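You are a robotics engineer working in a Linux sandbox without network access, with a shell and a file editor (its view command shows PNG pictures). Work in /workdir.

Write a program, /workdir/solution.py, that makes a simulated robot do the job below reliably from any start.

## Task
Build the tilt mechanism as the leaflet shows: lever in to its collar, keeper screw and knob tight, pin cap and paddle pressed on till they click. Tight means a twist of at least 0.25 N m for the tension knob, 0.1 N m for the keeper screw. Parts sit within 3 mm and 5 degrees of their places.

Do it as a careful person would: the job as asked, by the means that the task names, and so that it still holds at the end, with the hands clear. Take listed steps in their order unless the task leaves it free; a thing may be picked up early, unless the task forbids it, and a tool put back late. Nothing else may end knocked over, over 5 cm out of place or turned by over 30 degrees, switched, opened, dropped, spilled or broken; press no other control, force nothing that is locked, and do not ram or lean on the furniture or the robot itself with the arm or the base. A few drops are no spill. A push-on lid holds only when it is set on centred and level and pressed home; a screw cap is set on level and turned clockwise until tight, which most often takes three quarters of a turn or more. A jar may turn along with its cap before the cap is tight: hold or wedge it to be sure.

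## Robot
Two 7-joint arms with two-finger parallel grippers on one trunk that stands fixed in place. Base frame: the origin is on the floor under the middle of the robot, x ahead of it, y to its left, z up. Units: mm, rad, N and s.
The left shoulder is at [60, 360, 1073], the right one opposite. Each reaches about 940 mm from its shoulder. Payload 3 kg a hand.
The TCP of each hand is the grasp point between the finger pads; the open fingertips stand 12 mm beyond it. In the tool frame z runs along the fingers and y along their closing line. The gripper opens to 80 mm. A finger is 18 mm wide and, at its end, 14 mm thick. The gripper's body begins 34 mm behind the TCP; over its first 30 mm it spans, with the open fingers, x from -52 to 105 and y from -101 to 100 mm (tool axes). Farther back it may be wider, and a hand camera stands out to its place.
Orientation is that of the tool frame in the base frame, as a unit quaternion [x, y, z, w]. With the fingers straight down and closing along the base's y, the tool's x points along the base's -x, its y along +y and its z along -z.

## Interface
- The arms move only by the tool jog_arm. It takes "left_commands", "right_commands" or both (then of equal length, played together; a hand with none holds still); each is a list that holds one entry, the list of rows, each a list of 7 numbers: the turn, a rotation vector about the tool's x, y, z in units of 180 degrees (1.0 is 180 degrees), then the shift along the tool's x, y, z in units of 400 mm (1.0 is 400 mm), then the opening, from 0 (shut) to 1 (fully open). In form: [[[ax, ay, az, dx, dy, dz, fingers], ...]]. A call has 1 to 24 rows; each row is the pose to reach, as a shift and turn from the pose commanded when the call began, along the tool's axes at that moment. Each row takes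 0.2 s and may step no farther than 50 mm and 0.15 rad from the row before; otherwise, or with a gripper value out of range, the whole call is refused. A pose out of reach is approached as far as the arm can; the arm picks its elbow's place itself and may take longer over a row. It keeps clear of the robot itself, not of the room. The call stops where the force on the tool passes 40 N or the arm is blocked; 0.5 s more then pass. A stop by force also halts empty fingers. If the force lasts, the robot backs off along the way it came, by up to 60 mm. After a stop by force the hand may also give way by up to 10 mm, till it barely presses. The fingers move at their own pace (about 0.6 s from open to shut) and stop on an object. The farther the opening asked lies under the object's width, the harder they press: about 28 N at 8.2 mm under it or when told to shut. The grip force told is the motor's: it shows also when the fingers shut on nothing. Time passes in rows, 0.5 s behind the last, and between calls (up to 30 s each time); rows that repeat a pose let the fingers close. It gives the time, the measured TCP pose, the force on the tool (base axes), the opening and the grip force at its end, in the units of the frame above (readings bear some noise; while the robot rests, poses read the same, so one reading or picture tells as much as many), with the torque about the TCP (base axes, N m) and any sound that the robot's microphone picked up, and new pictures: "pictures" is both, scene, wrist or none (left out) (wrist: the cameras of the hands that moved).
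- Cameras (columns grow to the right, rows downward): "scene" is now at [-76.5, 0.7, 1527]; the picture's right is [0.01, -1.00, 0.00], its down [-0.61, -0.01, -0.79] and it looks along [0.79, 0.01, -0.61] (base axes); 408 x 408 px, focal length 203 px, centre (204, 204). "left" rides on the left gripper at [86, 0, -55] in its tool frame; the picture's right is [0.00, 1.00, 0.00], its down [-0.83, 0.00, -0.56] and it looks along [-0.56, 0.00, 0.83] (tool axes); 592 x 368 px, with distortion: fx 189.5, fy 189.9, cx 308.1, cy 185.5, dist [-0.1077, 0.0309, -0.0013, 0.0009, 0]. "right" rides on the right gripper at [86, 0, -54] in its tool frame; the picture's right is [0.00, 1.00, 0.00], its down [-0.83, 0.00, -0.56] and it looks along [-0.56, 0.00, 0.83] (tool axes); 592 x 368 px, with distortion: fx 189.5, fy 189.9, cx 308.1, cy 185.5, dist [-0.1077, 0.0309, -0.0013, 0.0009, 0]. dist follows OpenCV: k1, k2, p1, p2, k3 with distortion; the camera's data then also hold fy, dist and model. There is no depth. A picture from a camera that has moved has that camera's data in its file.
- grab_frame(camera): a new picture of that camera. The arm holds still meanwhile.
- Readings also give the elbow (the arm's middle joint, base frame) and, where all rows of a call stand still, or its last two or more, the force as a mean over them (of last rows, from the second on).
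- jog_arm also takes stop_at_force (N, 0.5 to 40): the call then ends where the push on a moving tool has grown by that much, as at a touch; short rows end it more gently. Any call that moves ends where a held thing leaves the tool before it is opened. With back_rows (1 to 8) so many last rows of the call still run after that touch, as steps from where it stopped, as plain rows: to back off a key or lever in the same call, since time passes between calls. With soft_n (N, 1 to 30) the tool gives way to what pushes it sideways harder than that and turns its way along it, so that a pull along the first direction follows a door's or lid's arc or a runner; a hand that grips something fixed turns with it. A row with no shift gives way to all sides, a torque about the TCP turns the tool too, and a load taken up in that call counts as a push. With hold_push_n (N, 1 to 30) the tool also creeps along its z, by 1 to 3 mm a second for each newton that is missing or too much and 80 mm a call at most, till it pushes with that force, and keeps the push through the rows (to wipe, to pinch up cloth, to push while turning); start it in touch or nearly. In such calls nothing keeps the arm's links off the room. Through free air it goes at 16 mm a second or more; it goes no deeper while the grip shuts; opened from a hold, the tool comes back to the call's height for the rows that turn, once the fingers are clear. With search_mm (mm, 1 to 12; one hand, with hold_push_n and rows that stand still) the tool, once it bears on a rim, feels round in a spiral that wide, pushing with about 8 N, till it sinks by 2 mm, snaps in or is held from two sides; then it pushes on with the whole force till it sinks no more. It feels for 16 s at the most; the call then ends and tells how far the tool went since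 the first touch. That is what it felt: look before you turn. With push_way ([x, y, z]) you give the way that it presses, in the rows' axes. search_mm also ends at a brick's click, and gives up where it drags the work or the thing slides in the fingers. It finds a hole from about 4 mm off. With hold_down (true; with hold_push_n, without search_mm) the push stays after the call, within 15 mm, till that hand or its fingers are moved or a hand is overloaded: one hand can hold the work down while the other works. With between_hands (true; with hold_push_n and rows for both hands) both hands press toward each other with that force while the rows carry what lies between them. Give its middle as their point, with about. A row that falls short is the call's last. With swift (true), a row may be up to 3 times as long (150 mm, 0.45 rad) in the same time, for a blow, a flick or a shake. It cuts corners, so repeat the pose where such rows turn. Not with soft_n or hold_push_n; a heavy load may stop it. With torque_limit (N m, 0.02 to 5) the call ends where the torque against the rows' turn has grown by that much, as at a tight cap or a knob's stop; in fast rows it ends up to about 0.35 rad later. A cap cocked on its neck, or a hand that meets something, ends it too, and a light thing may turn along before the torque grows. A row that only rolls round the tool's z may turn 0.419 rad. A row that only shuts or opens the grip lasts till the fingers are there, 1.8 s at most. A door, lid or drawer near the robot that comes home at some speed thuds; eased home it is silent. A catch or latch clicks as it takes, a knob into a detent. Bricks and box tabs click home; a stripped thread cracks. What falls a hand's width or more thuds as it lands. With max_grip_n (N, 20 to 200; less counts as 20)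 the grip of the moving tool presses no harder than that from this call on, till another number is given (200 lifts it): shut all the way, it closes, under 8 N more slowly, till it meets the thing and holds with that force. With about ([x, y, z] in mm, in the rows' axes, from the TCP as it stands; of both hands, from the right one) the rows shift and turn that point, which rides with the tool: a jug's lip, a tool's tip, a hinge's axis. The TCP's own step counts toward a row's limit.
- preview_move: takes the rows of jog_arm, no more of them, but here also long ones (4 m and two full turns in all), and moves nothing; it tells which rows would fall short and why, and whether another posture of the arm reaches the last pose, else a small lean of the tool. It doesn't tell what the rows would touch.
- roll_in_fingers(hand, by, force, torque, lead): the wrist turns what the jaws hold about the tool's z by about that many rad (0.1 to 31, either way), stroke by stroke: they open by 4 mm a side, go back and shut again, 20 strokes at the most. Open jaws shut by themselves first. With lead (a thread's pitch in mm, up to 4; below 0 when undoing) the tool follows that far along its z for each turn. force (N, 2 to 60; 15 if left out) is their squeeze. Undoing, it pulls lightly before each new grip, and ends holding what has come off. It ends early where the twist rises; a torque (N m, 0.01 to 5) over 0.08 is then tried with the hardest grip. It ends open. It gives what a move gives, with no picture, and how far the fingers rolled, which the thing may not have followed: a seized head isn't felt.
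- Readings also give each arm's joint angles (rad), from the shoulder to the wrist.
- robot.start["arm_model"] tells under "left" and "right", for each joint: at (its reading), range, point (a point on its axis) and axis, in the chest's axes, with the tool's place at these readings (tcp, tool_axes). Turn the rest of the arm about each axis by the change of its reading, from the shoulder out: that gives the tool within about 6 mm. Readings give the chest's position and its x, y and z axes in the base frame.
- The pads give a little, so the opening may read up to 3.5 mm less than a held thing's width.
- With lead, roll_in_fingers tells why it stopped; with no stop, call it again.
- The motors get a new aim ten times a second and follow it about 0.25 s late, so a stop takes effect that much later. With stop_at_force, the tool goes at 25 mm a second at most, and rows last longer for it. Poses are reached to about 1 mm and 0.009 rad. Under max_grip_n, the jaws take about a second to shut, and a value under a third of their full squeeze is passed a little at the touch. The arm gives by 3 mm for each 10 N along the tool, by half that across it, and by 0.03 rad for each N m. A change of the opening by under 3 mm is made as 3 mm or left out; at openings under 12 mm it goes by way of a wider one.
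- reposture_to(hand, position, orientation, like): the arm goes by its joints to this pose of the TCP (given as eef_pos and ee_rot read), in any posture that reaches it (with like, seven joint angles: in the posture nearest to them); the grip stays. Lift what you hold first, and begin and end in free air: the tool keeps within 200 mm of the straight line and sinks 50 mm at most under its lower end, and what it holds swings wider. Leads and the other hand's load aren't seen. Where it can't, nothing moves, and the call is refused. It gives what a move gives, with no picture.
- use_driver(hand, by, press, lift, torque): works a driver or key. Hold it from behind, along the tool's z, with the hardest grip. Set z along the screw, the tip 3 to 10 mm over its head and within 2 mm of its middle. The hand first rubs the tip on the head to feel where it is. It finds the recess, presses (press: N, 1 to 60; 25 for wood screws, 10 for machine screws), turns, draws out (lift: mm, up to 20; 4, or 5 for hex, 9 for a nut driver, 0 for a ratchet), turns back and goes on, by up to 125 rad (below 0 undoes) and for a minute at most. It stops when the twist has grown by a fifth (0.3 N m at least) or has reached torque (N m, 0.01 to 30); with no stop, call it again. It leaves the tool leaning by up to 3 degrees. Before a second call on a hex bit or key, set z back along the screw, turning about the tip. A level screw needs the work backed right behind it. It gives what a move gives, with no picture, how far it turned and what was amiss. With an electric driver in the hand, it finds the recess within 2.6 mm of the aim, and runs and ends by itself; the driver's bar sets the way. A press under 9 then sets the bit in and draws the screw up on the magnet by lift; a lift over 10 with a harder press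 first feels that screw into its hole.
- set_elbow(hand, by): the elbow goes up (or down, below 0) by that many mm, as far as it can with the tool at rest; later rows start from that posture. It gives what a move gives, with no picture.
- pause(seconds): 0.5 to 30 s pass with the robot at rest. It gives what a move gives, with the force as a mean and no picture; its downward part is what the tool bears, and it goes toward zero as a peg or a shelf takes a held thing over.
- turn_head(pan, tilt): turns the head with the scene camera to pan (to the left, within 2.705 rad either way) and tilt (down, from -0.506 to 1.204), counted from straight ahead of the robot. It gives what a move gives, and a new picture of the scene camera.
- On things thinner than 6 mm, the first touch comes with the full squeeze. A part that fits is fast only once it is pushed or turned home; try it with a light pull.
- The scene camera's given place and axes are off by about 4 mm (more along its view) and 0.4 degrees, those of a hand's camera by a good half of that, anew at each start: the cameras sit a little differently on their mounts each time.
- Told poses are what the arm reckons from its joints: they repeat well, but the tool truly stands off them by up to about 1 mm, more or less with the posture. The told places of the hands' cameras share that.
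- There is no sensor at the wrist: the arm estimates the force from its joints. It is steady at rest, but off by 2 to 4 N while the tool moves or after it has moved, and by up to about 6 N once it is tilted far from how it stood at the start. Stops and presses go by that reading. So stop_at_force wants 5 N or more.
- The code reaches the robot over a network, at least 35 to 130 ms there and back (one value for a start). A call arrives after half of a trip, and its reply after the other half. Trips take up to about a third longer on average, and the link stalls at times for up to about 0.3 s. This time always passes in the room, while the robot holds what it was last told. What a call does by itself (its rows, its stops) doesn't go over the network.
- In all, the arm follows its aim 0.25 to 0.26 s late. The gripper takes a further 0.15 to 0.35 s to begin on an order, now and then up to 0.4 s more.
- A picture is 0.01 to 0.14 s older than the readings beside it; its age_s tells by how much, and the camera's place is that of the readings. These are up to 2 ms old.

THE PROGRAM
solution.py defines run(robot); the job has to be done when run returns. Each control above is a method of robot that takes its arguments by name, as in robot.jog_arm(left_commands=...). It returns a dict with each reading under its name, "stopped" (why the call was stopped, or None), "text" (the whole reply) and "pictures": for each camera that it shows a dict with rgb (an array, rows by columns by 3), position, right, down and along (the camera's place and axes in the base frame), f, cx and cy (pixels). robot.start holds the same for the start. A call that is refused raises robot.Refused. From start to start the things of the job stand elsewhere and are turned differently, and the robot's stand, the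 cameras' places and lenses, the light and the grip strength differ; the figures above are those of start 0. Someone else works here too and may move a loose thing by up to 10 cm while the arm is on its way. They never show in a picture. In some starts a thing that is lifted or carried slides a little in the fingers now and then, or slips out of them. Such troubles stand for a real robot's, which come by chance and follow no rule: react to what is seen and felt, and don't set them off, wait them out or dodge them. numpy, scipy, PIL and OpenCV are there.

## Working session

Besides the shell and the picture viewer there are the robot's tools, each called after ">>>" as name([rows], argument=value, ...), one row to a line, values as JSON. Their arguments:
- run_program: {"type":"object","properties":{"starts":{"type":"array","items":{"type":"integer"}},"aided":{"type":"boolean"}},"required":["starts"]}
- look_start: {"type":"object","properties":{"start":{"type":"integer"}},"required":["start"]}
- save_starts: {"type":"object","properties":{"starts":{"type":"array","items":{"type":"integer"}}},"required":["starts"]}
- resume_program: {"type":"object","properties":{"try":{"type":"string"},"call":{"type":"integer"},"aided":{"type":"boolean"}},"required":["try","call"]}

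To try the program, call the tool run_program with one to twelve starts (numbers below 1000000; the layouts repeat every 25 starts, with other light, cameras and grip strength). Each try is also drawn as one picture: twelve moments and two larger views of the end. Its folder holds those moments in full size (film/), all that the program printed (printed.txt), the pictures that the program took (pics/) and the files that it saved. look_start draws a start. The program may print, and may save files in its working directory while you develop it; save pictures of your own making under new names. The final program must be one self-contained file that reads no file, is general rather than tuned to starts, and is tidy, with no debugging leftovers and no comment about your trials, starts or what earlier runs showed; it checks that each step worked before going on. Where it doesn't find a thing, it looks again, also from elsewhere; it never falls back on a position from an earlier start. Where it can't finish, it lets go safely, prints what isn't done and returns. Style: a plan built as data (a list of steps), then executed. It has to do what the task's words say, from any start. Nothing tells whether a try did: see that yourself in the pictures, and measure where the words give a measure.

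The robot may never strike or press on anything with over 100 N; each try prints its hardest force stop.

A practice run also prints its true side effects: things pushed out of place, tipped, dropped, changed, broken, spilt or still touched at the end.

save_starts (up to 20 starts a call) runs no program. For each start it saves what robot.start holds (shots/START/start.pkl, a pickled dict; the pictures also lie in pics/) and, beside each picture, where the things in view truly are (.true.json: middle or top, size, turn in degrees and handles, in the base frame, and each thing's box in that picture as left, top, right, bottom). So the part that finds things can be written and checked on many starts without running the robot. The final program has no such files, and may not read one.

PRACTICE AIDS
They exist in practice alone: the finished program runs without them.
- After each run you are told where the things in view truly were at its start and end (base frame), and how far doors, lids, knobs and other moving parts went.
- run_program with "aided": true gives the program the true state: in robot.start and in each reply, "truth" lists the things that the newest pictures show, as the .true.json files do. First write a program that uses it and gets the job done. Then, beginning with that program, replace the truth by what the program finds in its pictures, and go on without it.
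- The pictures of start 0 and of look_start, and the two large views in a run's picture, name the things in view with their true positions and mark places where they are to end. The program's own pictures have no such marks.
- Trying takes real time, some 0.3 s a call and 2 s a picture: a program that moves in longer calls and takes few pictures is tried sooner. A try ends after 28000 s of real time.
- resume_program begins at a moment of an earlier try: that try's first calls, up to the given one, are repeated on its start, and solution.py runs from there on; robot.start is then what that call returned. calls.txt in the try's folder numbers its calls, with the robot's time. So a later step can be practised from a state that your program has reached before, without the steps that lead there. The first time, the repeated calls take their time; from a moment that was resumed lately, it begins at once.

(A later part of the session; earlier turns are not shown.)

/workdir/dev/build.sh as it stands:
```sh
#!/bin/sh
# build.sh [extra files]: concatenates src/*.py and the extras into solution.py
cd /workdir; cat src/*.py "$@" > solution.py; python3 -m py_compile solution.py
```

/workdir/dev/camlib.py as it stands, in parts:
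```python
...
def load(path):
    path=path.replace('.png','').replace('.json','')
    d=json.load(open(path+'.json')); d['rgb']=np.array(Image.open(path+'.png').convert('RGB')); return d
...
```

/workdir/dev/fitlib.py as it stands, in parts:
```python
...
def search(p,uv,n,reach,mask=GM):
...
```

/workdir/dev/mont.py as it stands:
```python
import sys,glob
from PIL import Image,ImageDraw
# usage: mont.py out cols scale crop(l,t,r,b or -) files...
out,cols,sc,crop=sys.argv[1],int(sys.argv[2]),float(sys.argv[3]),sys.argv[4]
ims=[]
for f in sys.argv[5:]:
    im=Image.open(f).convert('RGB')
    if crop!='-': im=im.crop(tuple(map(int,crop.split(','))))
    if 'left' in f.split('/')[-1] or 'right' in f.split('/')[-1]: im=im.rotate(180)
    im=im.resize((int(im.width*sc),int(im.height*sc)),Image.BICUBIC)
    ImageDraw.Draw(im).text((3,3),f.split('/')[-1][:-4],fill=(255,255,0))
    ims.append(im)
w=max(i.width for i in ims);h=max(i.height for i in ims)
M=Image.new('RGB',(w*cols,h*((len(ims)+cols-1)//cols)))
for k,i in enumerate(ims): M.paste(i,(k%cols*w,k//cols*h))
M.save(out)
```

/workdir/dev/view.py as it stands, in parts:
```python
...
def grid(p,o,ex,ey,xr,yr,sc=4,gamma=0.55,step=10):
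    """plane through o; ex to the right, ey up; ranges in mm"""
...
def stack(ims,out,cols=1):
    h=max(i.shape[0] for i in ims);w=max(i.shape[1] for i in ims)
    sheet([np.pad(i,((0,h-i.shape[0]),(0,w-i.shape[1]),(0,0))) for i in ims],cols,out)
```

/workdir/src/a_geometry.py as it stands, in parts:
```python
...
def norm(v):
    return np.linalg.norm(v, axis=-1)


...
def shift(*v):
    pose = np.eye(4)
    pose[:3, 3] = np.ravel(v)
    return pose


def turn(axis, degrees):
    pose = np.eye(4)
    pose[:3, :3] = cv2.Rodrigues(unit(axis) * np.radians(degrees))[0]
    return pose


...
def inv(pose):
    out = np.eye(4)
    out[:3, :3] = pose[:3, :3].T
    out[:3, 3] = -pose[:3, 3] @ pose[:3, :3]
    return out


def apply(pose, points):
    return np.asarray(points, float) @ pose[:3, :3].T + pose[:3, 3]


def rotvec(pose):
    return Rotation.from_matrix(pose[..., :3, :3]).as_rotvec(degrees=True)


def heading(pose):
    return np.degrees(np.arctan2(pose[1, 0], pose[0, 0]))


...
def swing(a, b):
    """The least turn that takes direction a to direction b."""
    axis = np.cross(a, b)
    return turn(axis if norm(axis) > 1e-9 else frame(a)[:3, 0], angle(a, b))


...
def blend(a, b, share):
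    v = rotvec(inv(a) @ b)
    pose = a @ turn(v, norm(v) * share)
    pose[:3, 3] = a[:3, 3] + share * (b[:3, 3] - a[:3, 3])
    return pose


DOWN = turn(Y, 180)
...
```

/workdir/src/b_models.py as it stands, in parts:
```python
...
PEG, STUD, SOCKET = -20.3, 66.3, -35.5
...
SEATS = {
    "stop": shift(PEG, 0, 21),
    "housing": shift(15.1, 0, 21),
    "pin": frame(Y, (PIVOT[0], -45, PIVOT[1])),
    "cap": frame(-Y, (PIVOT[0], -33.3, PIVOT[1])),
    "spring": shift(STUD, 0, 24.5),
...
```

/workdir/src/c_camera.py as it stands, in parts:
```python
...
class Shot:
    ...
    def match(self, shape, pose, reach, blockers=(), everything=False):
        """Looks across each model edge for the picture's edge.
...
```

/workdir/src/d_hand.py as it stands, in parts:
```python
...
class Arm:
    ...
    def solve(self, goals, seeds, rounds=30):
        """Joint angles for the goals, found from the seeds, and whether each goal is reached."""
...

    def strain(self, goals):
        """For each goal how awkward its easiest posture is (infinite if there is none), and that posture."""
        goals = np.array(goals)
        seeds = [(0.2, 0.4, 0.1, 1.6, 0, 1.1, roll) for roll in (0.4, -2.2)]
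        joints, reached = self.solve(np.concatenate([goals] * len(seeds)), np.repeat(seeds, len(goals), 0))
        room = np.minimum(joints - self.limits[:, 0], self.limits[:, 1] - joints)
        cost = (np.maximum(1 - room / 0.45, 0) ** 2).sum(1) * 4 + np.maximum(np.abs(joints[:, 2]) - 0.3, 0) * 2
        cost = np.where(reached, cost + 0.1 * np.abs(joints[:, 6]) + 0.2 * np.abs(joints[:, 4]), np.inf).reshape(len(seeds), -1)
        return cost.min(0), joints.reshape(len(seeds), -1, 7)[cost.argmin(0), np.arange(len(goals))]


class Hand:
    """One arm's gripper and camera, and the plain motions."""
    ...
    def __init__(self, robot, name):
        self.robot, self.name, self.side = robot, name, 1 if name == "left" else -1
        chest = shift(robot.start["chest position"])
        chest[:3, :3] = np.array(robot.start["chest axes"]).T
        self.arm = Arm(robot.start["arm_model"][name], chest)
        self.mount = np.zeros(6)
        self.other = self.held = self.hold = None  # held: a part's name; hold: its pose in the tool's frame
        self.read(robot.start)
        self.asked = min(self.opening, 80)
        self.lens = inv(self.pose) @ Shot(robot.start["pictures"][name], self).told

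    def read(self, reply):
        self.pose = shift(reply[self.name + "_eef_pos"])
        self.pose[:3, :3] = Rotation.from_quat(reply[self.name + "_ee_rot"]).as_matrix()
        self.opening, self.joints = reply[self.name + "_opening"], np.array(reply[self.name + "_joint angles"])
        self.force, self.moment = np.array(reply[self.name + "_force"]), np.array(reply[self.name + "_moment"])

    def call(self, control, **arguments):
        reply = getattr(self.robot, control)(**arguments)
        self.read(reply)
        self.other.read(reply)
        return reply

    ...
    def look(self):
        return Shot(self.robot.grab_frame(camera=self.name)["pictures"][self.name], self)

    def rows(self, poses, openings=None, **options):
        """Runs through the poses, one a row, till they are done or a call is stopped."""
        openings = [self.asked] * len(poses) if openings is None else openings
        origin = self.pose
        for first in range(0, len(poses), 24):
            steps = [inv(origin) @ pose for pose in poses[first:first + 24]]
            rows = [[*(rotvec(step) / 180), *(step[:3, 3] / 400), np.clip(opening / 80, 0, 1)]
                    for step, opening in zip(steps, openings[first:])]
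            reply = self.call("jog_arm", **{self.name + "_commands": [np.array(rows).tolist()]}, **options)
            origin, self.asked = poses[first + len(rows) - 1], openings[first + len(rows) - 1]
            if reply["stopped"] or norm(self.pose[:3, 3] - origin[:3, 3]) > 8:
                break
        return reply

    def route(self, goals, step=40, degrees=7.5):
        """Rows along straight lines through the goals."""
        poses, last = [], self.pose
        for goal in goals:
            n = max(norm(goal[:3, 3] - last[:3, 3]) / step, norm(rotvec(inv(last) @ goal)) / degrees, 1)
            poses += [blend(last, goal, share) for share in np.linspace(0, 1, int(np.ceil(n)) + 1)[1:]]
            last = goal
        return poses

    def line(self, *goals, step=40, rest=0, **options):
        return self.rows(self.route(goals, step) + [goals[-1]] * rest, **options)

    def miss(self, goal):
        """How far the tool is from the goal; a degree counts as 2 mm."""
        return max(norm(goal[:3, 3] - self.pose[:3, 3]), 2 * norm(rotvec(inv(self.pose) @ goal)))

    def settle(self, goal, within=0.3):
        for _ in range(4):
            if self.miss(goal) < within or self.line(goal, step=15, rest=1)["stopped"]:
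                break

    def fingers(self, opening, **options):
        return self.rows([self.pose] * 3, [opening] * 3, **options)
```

View /workdir/tmp/a.png

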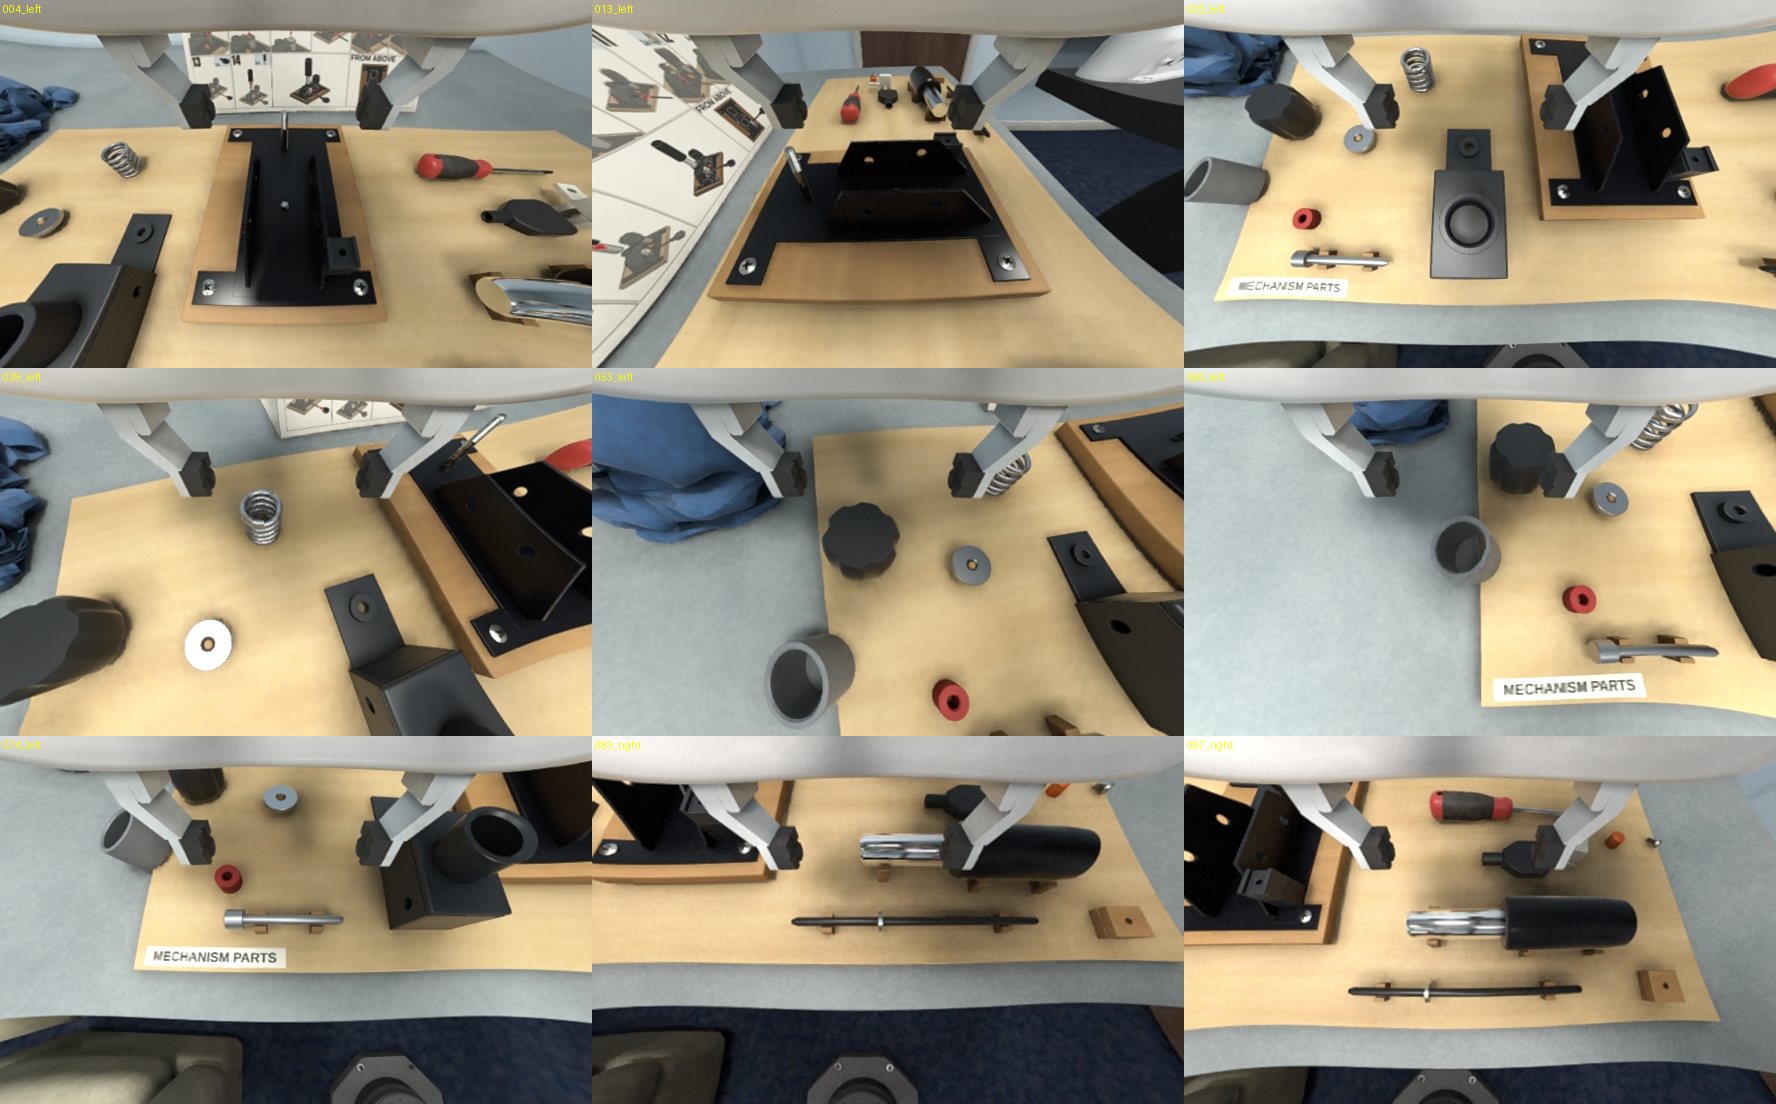

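```bash
cd /workdir && python3 - <<'E'
import pickle,numpy as np
s=pickle.load(open('shots/19/start.pkl','rb'))
m=s['arm_model']['left']
np.set_printoptions(precision=2,suppress=True)
for k in m: print(k,np.array(m[k]).tolist())
import json
for t in json.load(open('shots/19/pics/000_scene.true.json'))['things']: print({k:v for k,v in t.items() if k!='box'})
E
cat > tmp/fix.py <<'E'
import sys; sys.path.insert(0,'/workdir/dev')
from view import *
P='runs/005_start19/pics/'
ims=[]
for f,o,xr,yr in (('074_left',(0,0,755),(590,660),(360,480)),('083_right',(0,0,755),(590,730),(-330,40)),('097_right',(0,0,755),(590,730),(-330,40))):
    p=load(P+f); ims.append(grid(p,o,(0,1,0),(1,0,0),yr,xr,4))
stack(ims,'tmp/a.png')
E
python3 tmp/fix.py
```

```text
at [0.08587, -0.37577, 0.12619, 2.49093, 0.05428, 1.02416, 0.17523]
range [[-2.86234, 2.86234], [-1.72788, 1.72788], [-2.86234, 2.86234], [0.10472, 3.03687], [-2.86234, 2.86234], [-0.57596, 3.12414], [-3.64774, 2.07694]]
point [[60.0, 360.0, 0.0], [60.0, 360.0, 0.0], [-55.5, 369.9, 294.0], [19.4, 353.1, 324.0], [383.9, 284.0, 194.8], [383.9, 284.0, 194.8], [470.5, 268.7, 87.9]]
axis [[0.0, 0.0, -1.0], [0.0857, 0.9963, 0.0], [0.3656, -0.0315, -0.9302], [0.2017, 0.9784, 0.0462], [-0.8413, 0.1489, 0.5196], [0.1742, 0.9847, -0.0001], [-0.0002, 0.0002, 1.0]]
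slides [False, False, False, False, False, False, False]
tcp [470.6, 268.7, -12.2]
tool_axes [[-1.0, -0.0001, -0.0002], [-0.0001, 1.0, -0.0002], [0.0002, -0.0002, -1.0]]
{'name': 'mechanism plate', 'centre': [790.0, 140.0, 790.0], 'size': [176.0, 250.0, 82.0], 'yaw': -90.0, 'tilt': 0, 'foot_top_z': [749.0, 831.0]}
{'name': 'rubber stop', 'centre': [664.0, 470.0, 756.0], 'size': [22.0, 21.0, 14.0], 'yaw': -90.0, 'tilt': 0, 'foot_top_z': [749.0, 763.0]}
{'name': 'rocker housing', 'centre': [695.0, 300.0, 787.0], 'size': [58.0, 150.0, 77.0], 'yaw': -90.0, 'tilt': 0, 'foot_top_z': [749.0, 826.0]}
{'name': 'pivot pin', 'centre': [626.0, 421.0, 763.0], 'size': [16.0, 16.0, 92.0], 'yaw': -180.0, 'tilt': 90, 'foot_top_z': [754.0, 772.0]}
{'name': 'tension spring', 'centre': [841.0, 361.0, 769.0], 'size': [35.0, 33.0, 40.0], 'yaw': -8.0, 'tilt': 0, 'foot_top_z': [749.0, 789.0]}
{'name': 'spring sleeve', 'centre': [701.0, 560.0, 765.0], 'size': [46.0, 46.0, 37.0], 'yaw': 137.0, 'tilt': 20, 'foot_top_z': [736.0, 794.0]}
{'name': 'spring washer', 'centre': [755.0, 425.0, 758.0], 'size': [35.0, 33.0, 5.0], 'yaw': -90.0, 'tilt': 0, 'foot_top_z': [756.0, 761.0]}
{'name': 'height lever', 'centre': [621.0, -90.0, 763.0], 'size': [18.0, 18.0, 220.0], 'yaw': -180.0, 'tilt': 90, 'foot_top_z': [752.0, 773.0]}
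{'name': 'lever keeper', 'centre': [779.0, -214.0, 769.0], 'size': [15.0, 52.0, 40.0], 'yaw': 77.0, 'tilt': 0, 'foot_top_z': [749.0, 789.0]}
{'name': 'short gas lift', 'centre': [682.0, -140.0, 777.0], 'size': [50.0, 49.0, 200.0], 'yaw': 0.0, 'tilt': 90, 'foot_top_z': [752.0, 802.0]}
{'name': 'pin cap', 'centre': [795.0, -282.0, 757.0], 'size': [17.0, 17.0, 17.0], 'yaw': 83.0, 'tilt': 0, 'foot_top_z': [749.0, 766.0]}
{'name': 'tension knob', 'centre': [784.0, 514.0, 770.0], 'size': [54.0, 54.0, 42.0], 'yaw': -113.0, 'tilt': 0, 'foot_top_z': [749.0, 791.0]}
{'name': 'height paddle', 'centre': [763.0, -149.0, 757.0], 'size': [16.0, 44.0, 78.0], 'yaw': 94.0, 'tilt': 90, 'foot_top_z': [749.0, 765.0]}
{'name': 'cross screwdriver', 'centre': [835.0, -150.0, 764.0], 'size': [204.0, 34.0, 31.0], 'yaw': -90.0, 'tilt': 0, 'foot_top_z': [749.0, 780.0], 'handles': [[835.0, -94.0, 764.0]]}
```

View /workdir/tmp/a.png

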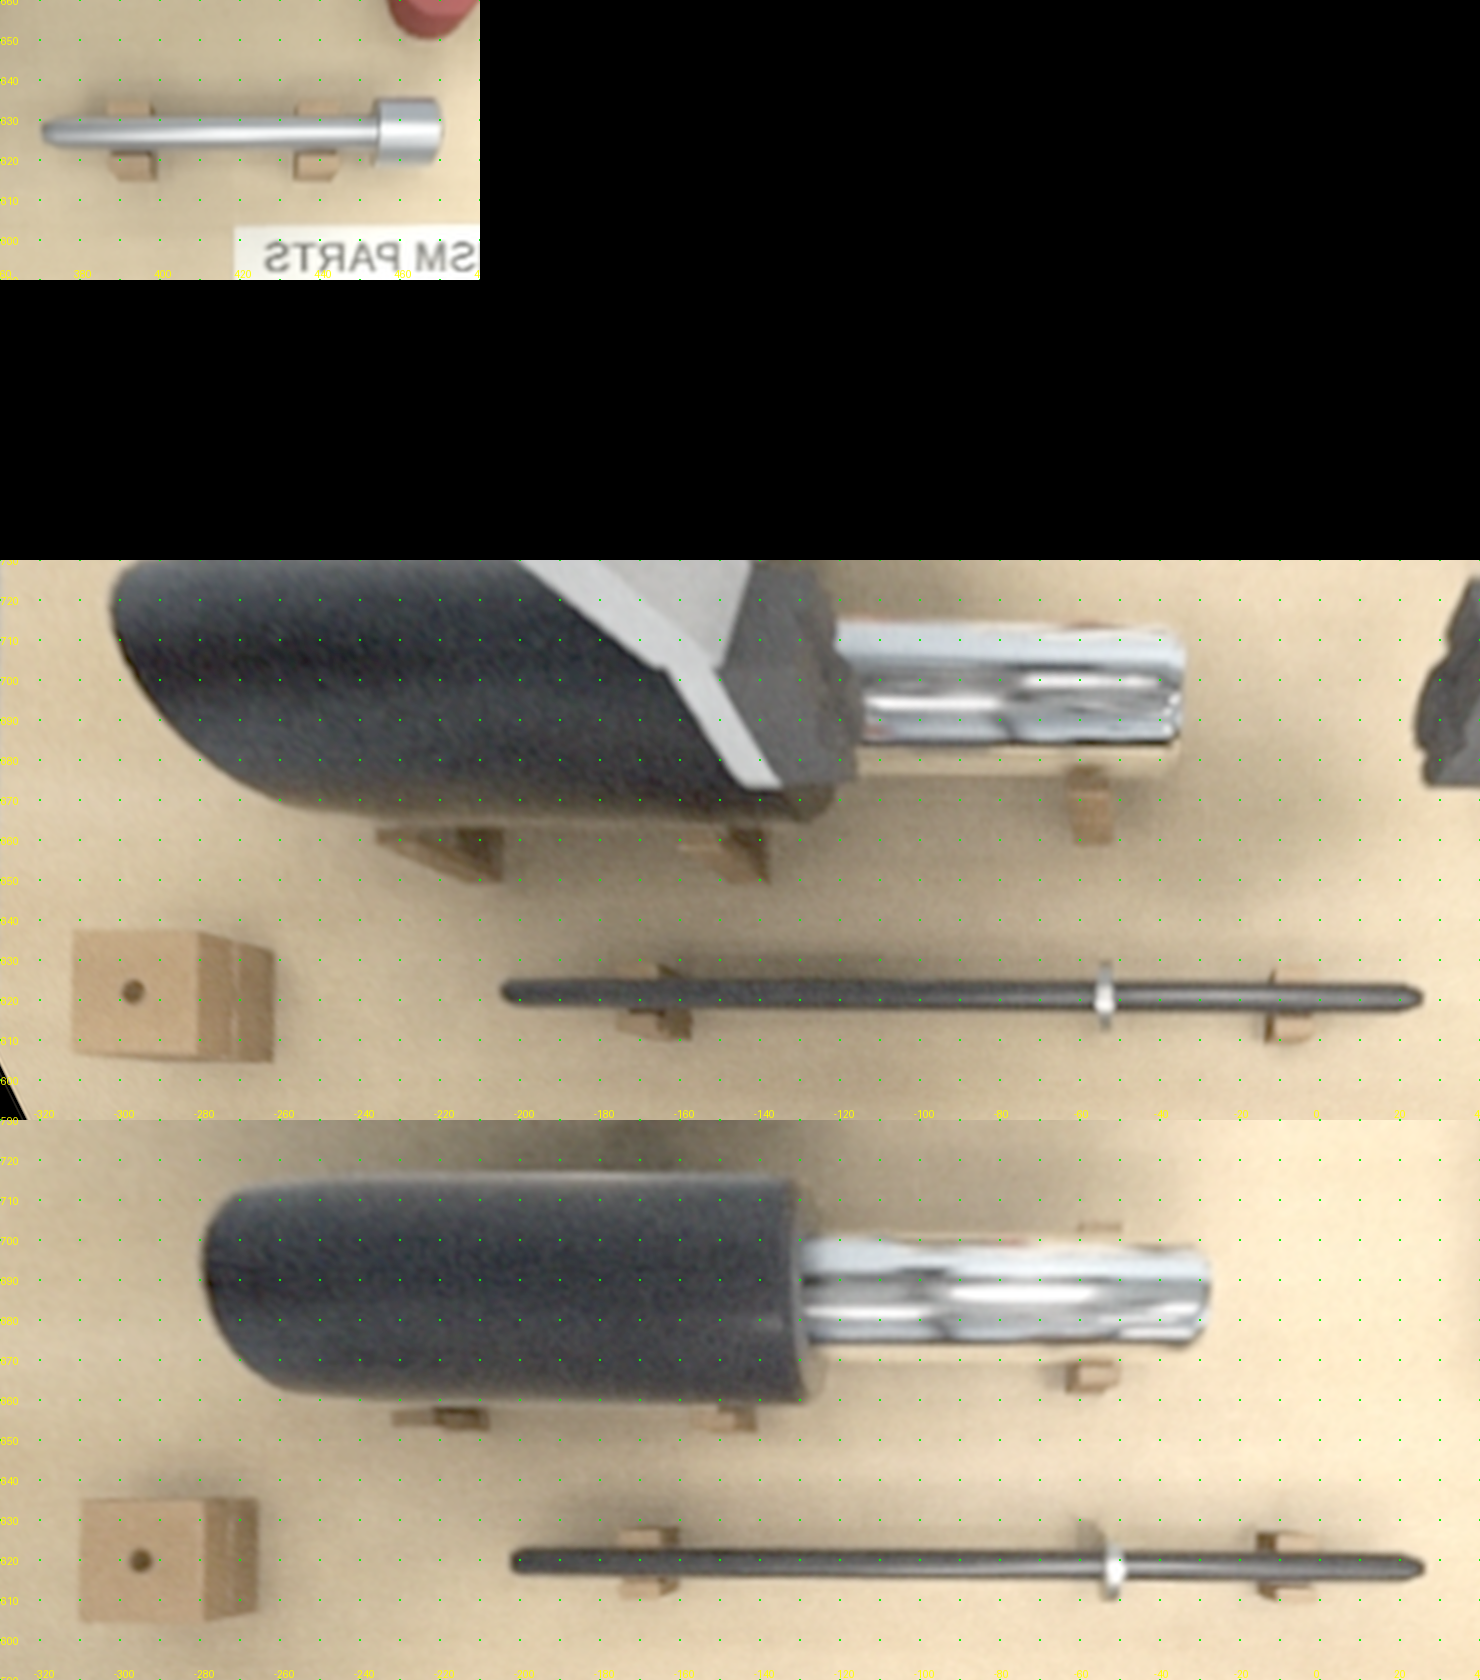

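```bash
cd /workdir
cat > dev/lab.py <<'E'


import pickle, os, re, time
np.set_printoptions(precision=1,suppress=True,linewidth=170)
NAMES={'mechanism plate':'plate','rubber stop':'stop','rocker housing':'housing','pivot pin':'pin','tension spring':'spring','spring sleeve':'sleeve','spring washer':'washer','height lever':'lever','lever keeper':'keeper','short gas lift':'gas lift','pin cap':'cap','tension knob':'knob','height paddle':'paddle','cross screwdriver':'screwdriver','keeper screw':'screw'}
def setup(robot):
    if 'arm_model' not in robot.start or 'left' not in robot.start.get('pictures',{}) or 'right' not in robot.start.get('pictures',{}):
        st=int(re.search(r'start(\d+)',os.getcwd()).group(1))
        s0=pickle.load(open(f'/workdir/shots/{st}/start.pkl','rb'))
        class R: start=s0
        L,Rr=Hand(R,'left'),Hand(R,'right')
        for h in (L,Rr): h.robot=robot; h.read(robot.start); h.aim=h.pose; h.asked=h.opening if robot.start[h.name+'_grasp_force']<5 else 0
    else: L,Rr=Hand(robot,'left'),Hand(robot,'right')
    L.other,Rr.other=Rr,L
    return L,Rr
def truth(robot,cam='scene'):
    r=robot.grab_frame(camera=cam); t=r['truth']
    t=t['things'] if isinstance(t,dict) else t
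    return {NAMES.get(x['name'],x['name']):x for x in t}
def tp(t,*names):
    for n in names:
        if n in t: print('  T',n,{k:v for k,v in t[n].items() if k not in('name','box','size')})
def flat(x): return shift(*x['centre'][:2],x['foot_top_z'][0])@turn(Z,x['yaw']+90)
def up(x): return shift(*x['centre'][:2],x['foot_top_z'][0])
def rep(tag,h,r):
    t=r['text']; extra=' | '.join(l for l in t.split('\n') if not re.match(r'(clock|left_|right_|chest|head|left joints|right joints|truth)',l))
    print(tag,'pos',h.pose[:3,3],'F',h.force,'M',(h.moment*100).round(0),'open',h.opening,r[h.name+'_grasp_force'],'stop:',r['stopped'],'|',extra[:420])
def go(h,goal,z=930):
    a=shift(0,0,max(z-h.pose[2,3],0))@h.pose; b=shift(0,0,max(z-goal[2,3],0))@goal
    r=h.rows(h.route([a])+h.sweep(a,b)+h.route([goal],start=b))
    if h.miss(goal)>3: rep('MISS %.1f'%h.miss(goal),h,r); print(h.joints)
    return r
def grab(h,tool,width,back=40,z=930,**o):
    h.asked=min(width+16,80)
    go(h,tool@shift(0,0,-back),z); r=h.line(tool,step=15,stop_at_force=10); 
    if r['stopped']: rep('grab stopped',h,r)
    h.settle(tool,0.6); r=h.fingers(0,**o); rep('grip',h,r)
E
python3 - <<'E'
import re
s=open('/workdir/src/d_hand.py').read()
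a=s.index('    def rows(self')
s=s[:a]+'''    def rows(self, poses, openings=None, **options):
        """Runs through the poses, one a row, till they are done or a call is stopped."""
        openings = [self.asked] * len(poses) if openings is None else openings
        for first in range(0, len(poses), 24):
            steps = [inv(self.aim) @ pose for pose in poses[first:first + 24]]
            rows = [[*(rotvec(step) / 180), *(step[:3, 3] / 400), np.clip(opening / 80, 0, 1)]
                    for step, opening in zip(steps, openings[first:])]
            reply = self.call("jog_arm", **{self.name + "_commands": [np.array(rows).tolist()]}, **options)
            self.aim, self.asked = poses[first + len(rows) - 1], openings[first + len(rows) - 1]
            if reply["stopped"] or self.miss(self.aim) > 5 or {"soft_n", "hold_push_n"} & set(options):
                self.aim = self.pose
                break
        return reply

    def route(self, goals, step=40, degrees=7.5, start=None):
        """Rows along straight lines through the goals."""
        poses, last = [], self.aim if start is None else start
        for goal in goals:
            n = max(norm(goal[:3, 3] - last[:3, 3]) / step, norm(rotvec(inv(last) @ goal)) / degrees, 1)
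            poses += [blend(last, goal, share) for share in np.linspace(0, 1, int(np.ceil(n)) + 1)[1:]]
            last = goal
        return poses

    def sweep(self, start, goal):
        """Rows along a straight line, with the wrist rolling the way that its joints allow."""
        leaning = swing(start[:3, 2], goal[:3, 2])
        lean, roll = rotvec(leaning), heading(inv(leaning @ start) @ goal)
        rolls = np.array([roll, roll - 360 * np.sign(roll)])

        def between(roll, share):
            pose = turn(lean, norm(lean) * share) @ start @ turn(Z, roll * share)
            pose[:3, 3] = start[:3, 3] + share * (goal[:3, 3] - start[:3, 3])
            return pose

        joints, cost = self.joints, np.abs(rolls) / 360
        for share in np.linspace(0, 1, 9):
            joints, reached = self.arm.solve(np.array([between(r, share) for r in rolls]), joints, 12)
            cost += 10 * ~reached + self.arm.awkward(joints) * (1 if share == 1 else 0.3)
        roll = rolls[cost.argmin()]
        n = int(max(norm(goal[:3, 3] - start[:3, 3]) / 40, (norm(lean) + abs(roll)) / 8)) + 1
        return [between(roll, share) for share in np.linspace(0, 1, n + 1)[1:]]

    def line(self, *goals, step=40, rest=0, **options):
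        return self.rows(self.route(goals, step) + [goals[-1]] * rest, **options)

    def miss(self, goal):
        """How far the tool is from the goal; a degree counts as 1 mm."""
        return max(norm(goal[:3, 3] - self.pose[:3, 3]), norm(rotvec(inv(self.pose) @ goal)))

    def settle(self, goal, within=0.3):
        for _ in range(4):
            if self.miss(goal) < within:
                break
            self.aim = self.pose
            if self.line(goal, step=15, rest=1)["stopped"]:
                break

    def fingers(self, opening, **options):
        return self.rows([self.aim] * 3, [opening] * 3, **options)
'''
s=s.replace('''        self.asked = min(self.opening, 80)
''','''        self.aim, self.asked = self.pose, min(self.opening, 80)
''')
s=s.replace('''    def strain(self, goals):''','''    def awkward(self, joints):
        room = np.minimum(joints - self.limits[:, 0], self.limits[:, 1] - joints)
        cost = (np.maximum(1 - room / 0.45, 0) ** 2).sum(1) * 4 + np.maximum(np.abs(joints[:, 2]) - 0.3, 0) * 2
        return cost + 0.1 * np.abs(joints[:, 6]) + 0.2 * np.abs(joints[:, 4])

    def strain(self, goals):''')
a=s.index("        room = np.minimum(joints - self.limits[:, 0], self.limits[:, 1] - joints)\n        cost = (np.maximum(1 - room / 0.45, 0) ** 2).sum(1) * 4 + np.maximum(np.abs(joints[:, 2]) - 0.3, 0) * 2\n        cost = np.where")
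b=s.index("        return cost.min(0)")
s=s[:a]+"        cost = np.where(reached, self.awkward(joints), np.inf).reshape(len(seeds), -1)\n"+s[b:]
open('/workdir/src/d_hand.py','w').write(s)
E
cat > dev/exp2.py <<'E'

def run(robot):
    L,R=setup(robot)
    R.line(shift(480,-420,1050)@DOWN)
    g=shift(700,150,960)@DOWN; L.line(g)
    e=lambda:(L.pose-L.aim)[:3,3]
    print(e()); L.call('pause',seconds=1); print(e())
    for d in [(0,0,-5)]*5+[(0,0,5)]*3+[(0,0,-2)]*4+[(0.5,0,-2)]*3+[(0,5,0)]*3+[(0,-5,0)]*3:
        L.rows([shift(d)@L.aim]); print(d,e(),rotvec(inv(L.aim)@L.pose).round(2)*10,L.force)
    t=truth(robot); P=flat(t['plate'])
    G=shift(-10,0,55)@DOWN
    grab(L,P@G,66)
    r=L.line(shift(0,0,20)@L.aim,step=10,rest=3,pictures='wrist'); rep('lift',L,r); tp(truth(robot),'plate')
    W=shift(690,130,749)@turn(Z,-10)
    L.line(shift(0,0,20)@W@G,step=20)
    r=L.line(shift(0,0,-3)@W@G,step=5,stop_at_force=8); rep('down',L,r)
    L.fingers(80); L.line(shift(0,0,80)@L.aim)
    t=truth(robot); tp(t,'plate'); P=flat(t['plate'])
    # stop
    G=shift(0,0,13)@DOWN
    grab(L,up(t['stop'])@G,22)
    goal=P@SEATS['stop']@turn(Z,66)@G
    L.asked=0; go(L,shift(0,0,60)@goal); L.look()
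    r=L.line(shift(0,0,15)@goal,step=15,stop_at_force=8); rep('pre',L,r); L.look()
    r=L.line(shift(0,0,-3)@goal,step=3,stop_at_force=8); rep('seat %s'%goal[:3,3],L,r)
    L.fingers(27); L.line(shift(0,0,80)@L.aim); L.look()
    t=truth(robot,'left'); tp(t,'stop','plate'); print(apply(P@SEATS['stop'],(0,0,7)))
    t=truth(robot)
    G=shift(SOCKET,0,68)@DOWN
    grab(L,flat(t['housing'])@G,39)
    goal=P@SEATS['housing']@G
    go(L,shift(0,0,70)@goal); L.look(); tp(truth(robot,'left'),'housing')
    r=L.line(shift(0,0,-3)@goal,step=5,stop_at_force=8); rep('seat %s'%goal[:3,3],L,r)
    L.look(); L.fingers(60); L.line(shift(0,0,80)@L.aim); L.look()
    t=truth(robot,'left'); tp(t,'housing','plate'); print(apply(P@SEATS['housing'],(0,0,38.5)))
E
dev/build.sh dev/lab.py dev/exp2.py
```

```text
(no output)
```

>>> run_program(starts=[19], aided=true)

```text
start 19: the program ran to its end; ended at 69 s after 61 calls; force stops 0; side effects: none; picture: runs/008_start19/film.png
truly, at the start (base frame, mm): mechanism plate middle [790.0, 140.0, 790.0], turned -90.0 degrees; rubber stop middle [664.0, 470.0, 756.0], turned -90.0 degrees; rocker housing middle [695.0, 300.0, 787.0], turned -90.0 degrees; pivot pin middle [626.0, 421.0, 763.0], turned -180.0 degrees; tension spring middle [841.0, 361.0, 769.0], turned -8.0 degrees; spring sleeve middle [701.0, 560.0, 765.0], turned 137.0 degrees; spring washer middle [755.0, 425.0, 758.0], turned -90.0 degrees; height lever middle [621.0, -90.0, 763.0], turned -180.0 degrees; lever keeper middle [779.0, -214.0, 769.0], turned 77.0 degrees; short gas lift middle [682.0, -140.0, 777.0], turned 0.0 degrees; pin cap middle [795.0, -282.0, 757.0], turned 83.0 degrees; tension knob middle [784.0, 514.0, 770.0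], turned -113.0 degrees; height paddle middle [763.0, -149.0, 757.0], turned 94.0 degrees; cross screwdriver middle [835.0, -150.0, 764.0], turned -90.0 degrees
truly, at the end (base frame, mm): mechanism plate middle [690.0, 130.0, 790.0], turned -100.0 degrees; rocker housing middle [699.0, 129.0, 843.0], turned -99.0 degrees; pivot pin middle [626.0, 421.0, 763.0], turned -180.0 degrees; tension spring middle [841.0, 361.0, 769.0], turned -8.0 degrees; spring sleeve middle [701.0, 560.0, 765.0], turned 137.0 degrees; spring washer middle [755.0, 425.0, 758.0], turned -90.0 degrees; height lever middle [621.0, -90.0, 763.0], turned -180.0 degrees; lever keeper middle [779.0, -214.0, 769.0], turned 77.0 degrees; short gas lift middle [682.0, -140.0, 777.0], turned 0.0 degrees; pin cap middle [795.0, -282.0, 757.0], turned 83.0 degrees; tension knob middle [784.0, 514.0, 770.0], turned -113.0 degrees; keeper screw middle [798.0, -340.0, 753.0], turned -9.0 degrees; height paddle middle [763.0, -149.0, 757.0], turned 88.0 degrees; mechanism parts board middle [760.0, 100.0, 757.0], turned -90.0 degrees; cross screwdriver middle [835.0, -150.0, 764.0], turned -90.0 degrees; leaflet middle [1076.0, 97.0, 873.0], turned -88.0 degrees
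[-0.3  0.3 -0.7]
(0, 5, 0) [0.3 0.3 0.2] [0. 0. 0.] [ 0.8  0.1 -1.1]
(0, 5, 0) [-0.3 -0.2  0.1] [0. 0. 0.] [ 1.1 -0.4  0.6]
(0, 5, 0) [0.4 0.4 0.1] [0. 0. 0.] [1.6 0.2 0.8]
(0, -5, 0) [-0.3  0.   0.2] [0. 0. 0.] [0.4 0.7 0. ]
(0, -5, 0) [-0.7  0.   0.3] [0. 0. 0.] [ 0.5  0.3 -0.5]
(0, -5, 0) [-0.1 -0.1  0.5] [0. 0. 0.] [ 1.9  1.6 -1.5]
grip pos [780.3 139.9 803.9] F [ 1.8 -0.5 -0.4] M [61. 25. 10.] open 65.9 43.3 stop: None | 
lift pos [780.1 139.6 823.9] F [  0.    0.9 -18.4] M [-1.  4. -3.] open 65.9 43.1 stop: None | 
  T plate {'centre': [790.0, 140.0, 810.0], 'yaw': -90.0, 'tilt': 0, 'foot_top_z': [769.0, 851.0]}
down pos [680.6 131.9 804.2] F [ -0.6   1.3 -13.4] M [ 3. 16. -8.] open 65.9 43.2 stop: None | 
  T plate {'centre': [690.0, 130.0, 790.0], 'yaw': -100.0, 'tilt': 0, 'foot_top_z': [749.0, 831.0]}
grip pos [663.9 469.8 762.2] F [0.6 0.1 1. ] M [2. 7. 7.] open 17.2 43.4 stop: None | 
pre pos [669.9 133.2 797.5] F [ 0.  -0.4  0.6] M [17.  6.  7.] open 17.2 43.0 stop: None | 
seat [670.  133.5 783. ] pos [669.8 133.3 791.3] F [ 0.2 -0.3  0.8] M [19. -6. 16.] open 20.3 43.0 stop: stopped in row 4 (left hand): the force on the tool changed by as much as was asked; the commanded pose now lies on the row's line, as far along as the tool got | stopped in row 4 (left hand): the force on the tool changed by as much as was asked; the commanded pose now lies on the row's line, as far along as the tool got
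  T stop {'centre': [670.0, 134.0, 777.0], 'yaw': -33.0, 'tilt': 0, 'foot_top_z': [770.0, 784.0]}
  T plate {'centre': [690.0, 130.0, 790.0], 'yaw': -100.0, 'tilt': 0, 'foot_top_z': [749.0, 831.0]}
[670.  133.5 777. ]
grip pos [659.7 300.  816.8] F [ 1.3  0.3 -0.3] M [ 21. -10. -11.] open 39.0 43.0 stop: None | 
  T housing {'centre': [705.0, 126.0, 878.0], 'yaw': -100.0, 'tilt': 0, 'foot_top_z': [839.0, 916.0]}
seat [669.9 133.5 838. ] pos [670.3 133.6 889.7] F [-0.1  0.9 -4.5] M [ -1.  -8. -16.] open 39.0 42.9 stop: stopped in row 6 (left hand): the force on the tool changed by as much as was asked; the commanded pose now lies on the row's line, as far along as the tool got | stopped in row 6 (left hand): the force on the tool changed by as much as was asked; the commanded pose now lies on the row's line, as far along as the tool got
  T housing {'centre': [699.0, 129.0, 843.0], 'yaw': -99.0, 'tilt': 32, 'foot_top_z': [770.0, 915.0]}
  T plate {'centre': [690.0, 130.0, 790.0], 'yaw': -100.0, 'tilt': 0, 'foot_top_z': [749.0, 831.0]}
[704.9 127.4 808.5]
```

```bash
cd /workdir && head -24 runs/008_start19/printed.txt; ls runs/008_start19/pics/*.png | sed 's#.*/##' | tr '\n' ' '; python3 dev/mont.py tmp/a.png 3 1.0 - $(ls runs/008_start19/pics/0[1-9]*left.png)
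```

```text
[-0.6 -0.2 -0.1]
[-0.9  0.2 -0.1]
(0, 0, -5) [-0.1  0.2  0.5] [0. 0. 0.] [0.6 0.7 0.2]
(0, 0, -5) [0.1 0.1 0.2] [0. 0. 0.] [ 1.6 -1.1 -0.6]
(0, 0, -5) [-0.3  0.3  0.4] [0. 0. 0.] [-1.5 -0.5 -1.1]
(0, 0, -5) [-0.1  0.   0.3] [0. 0. 0.] [0.4 0.8 0.1]
(0, 0, -5) [-0.1 -0.1  0.1] [0. 0. 0.] [ 0.1 -0.5  0.3]
(0, 0, 5) [-0.1  0.1  0.3] [0. 0. 0.] [ 1.8  0.1 -1.2]
(0, 0, 5) [-0.2  0.2  0.3] [0. 0. 0.] [ 1.2 -0.7 -1.8]
(0, 0, 5) [-0.4  0.3  0.4] [0. 0. 0.] [-0.3 -0.6 -1.3]
(0, 0, -2) [-0.3  0.2  0.2] [0. 0. 0.] [ 0.1 -0.5  0.2]
(0, 0, -2) [-0.6  0.3  0.3] [0. 0. 0.] [ 0.1 -0.9  1.1]
(0, 0, -2) [-0.2  0.5 -0.2] [0. 0. 0.] [ 0.6 -0.5  1.3]
(0, 0, -2) [-0.2  0.2  0.6] [0. 0. 0.] [ 1.5 -1.   0.3]
(0.5, 0, -2) [0.4 0.  0. ] [0. 0. 0.] [-0.3  0.2  0.7]
(0.5, 0, -2) [-0.3  0.2 -0.7] [0. 0. 0.] [ 0.6 -0.5  0.7]
(0.5, 0, -2) [0.1 0.4 0. ] [0. 0. 0.] [-0.3  0.3 -0.7]
(0, 5, 0) [0.3 0.3 0.2] [0. 0. 0.] [ 0.8  0.1 -1.1]
(0, 5, 0) [-0.3 -0.2  0.1] [0. 0. 0.] [ 1.1 -0.4  0.6]
(0, 5, 0) [0.4 0.4 0.1] [0. 0. 0.] [1.6 0.2 0.8]
(0, -5, 0) [-0.3  0.   0.2] [0. 0. 0.] [0.4 0.7 0. ]
(0, -5, 0) [-0.7  0.   0.3] [0. 0. 0.] [ 0.5  0.3 -0.5]
(0, -5, 0) [-0.1 -0.1  0.5] [0. 0. 0.] [ 1.9  1.6 -1.5]
grip pos [780.3 139.9 803.9] F [ 1.8 -0.5 -0.4] M [61. 25. 10.] open 65.9 43.3 stop: None | 
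000_left.png 000_right.png 000_scene.png 029_scene.png 034_left.png 035_scene.png 041_scene.png 048_left.png 050_left.png 055_left.png 056_left.png 057_scene.png 065_left.png 066_left.png 068_left.png 071_left.png 072_left.png 
```

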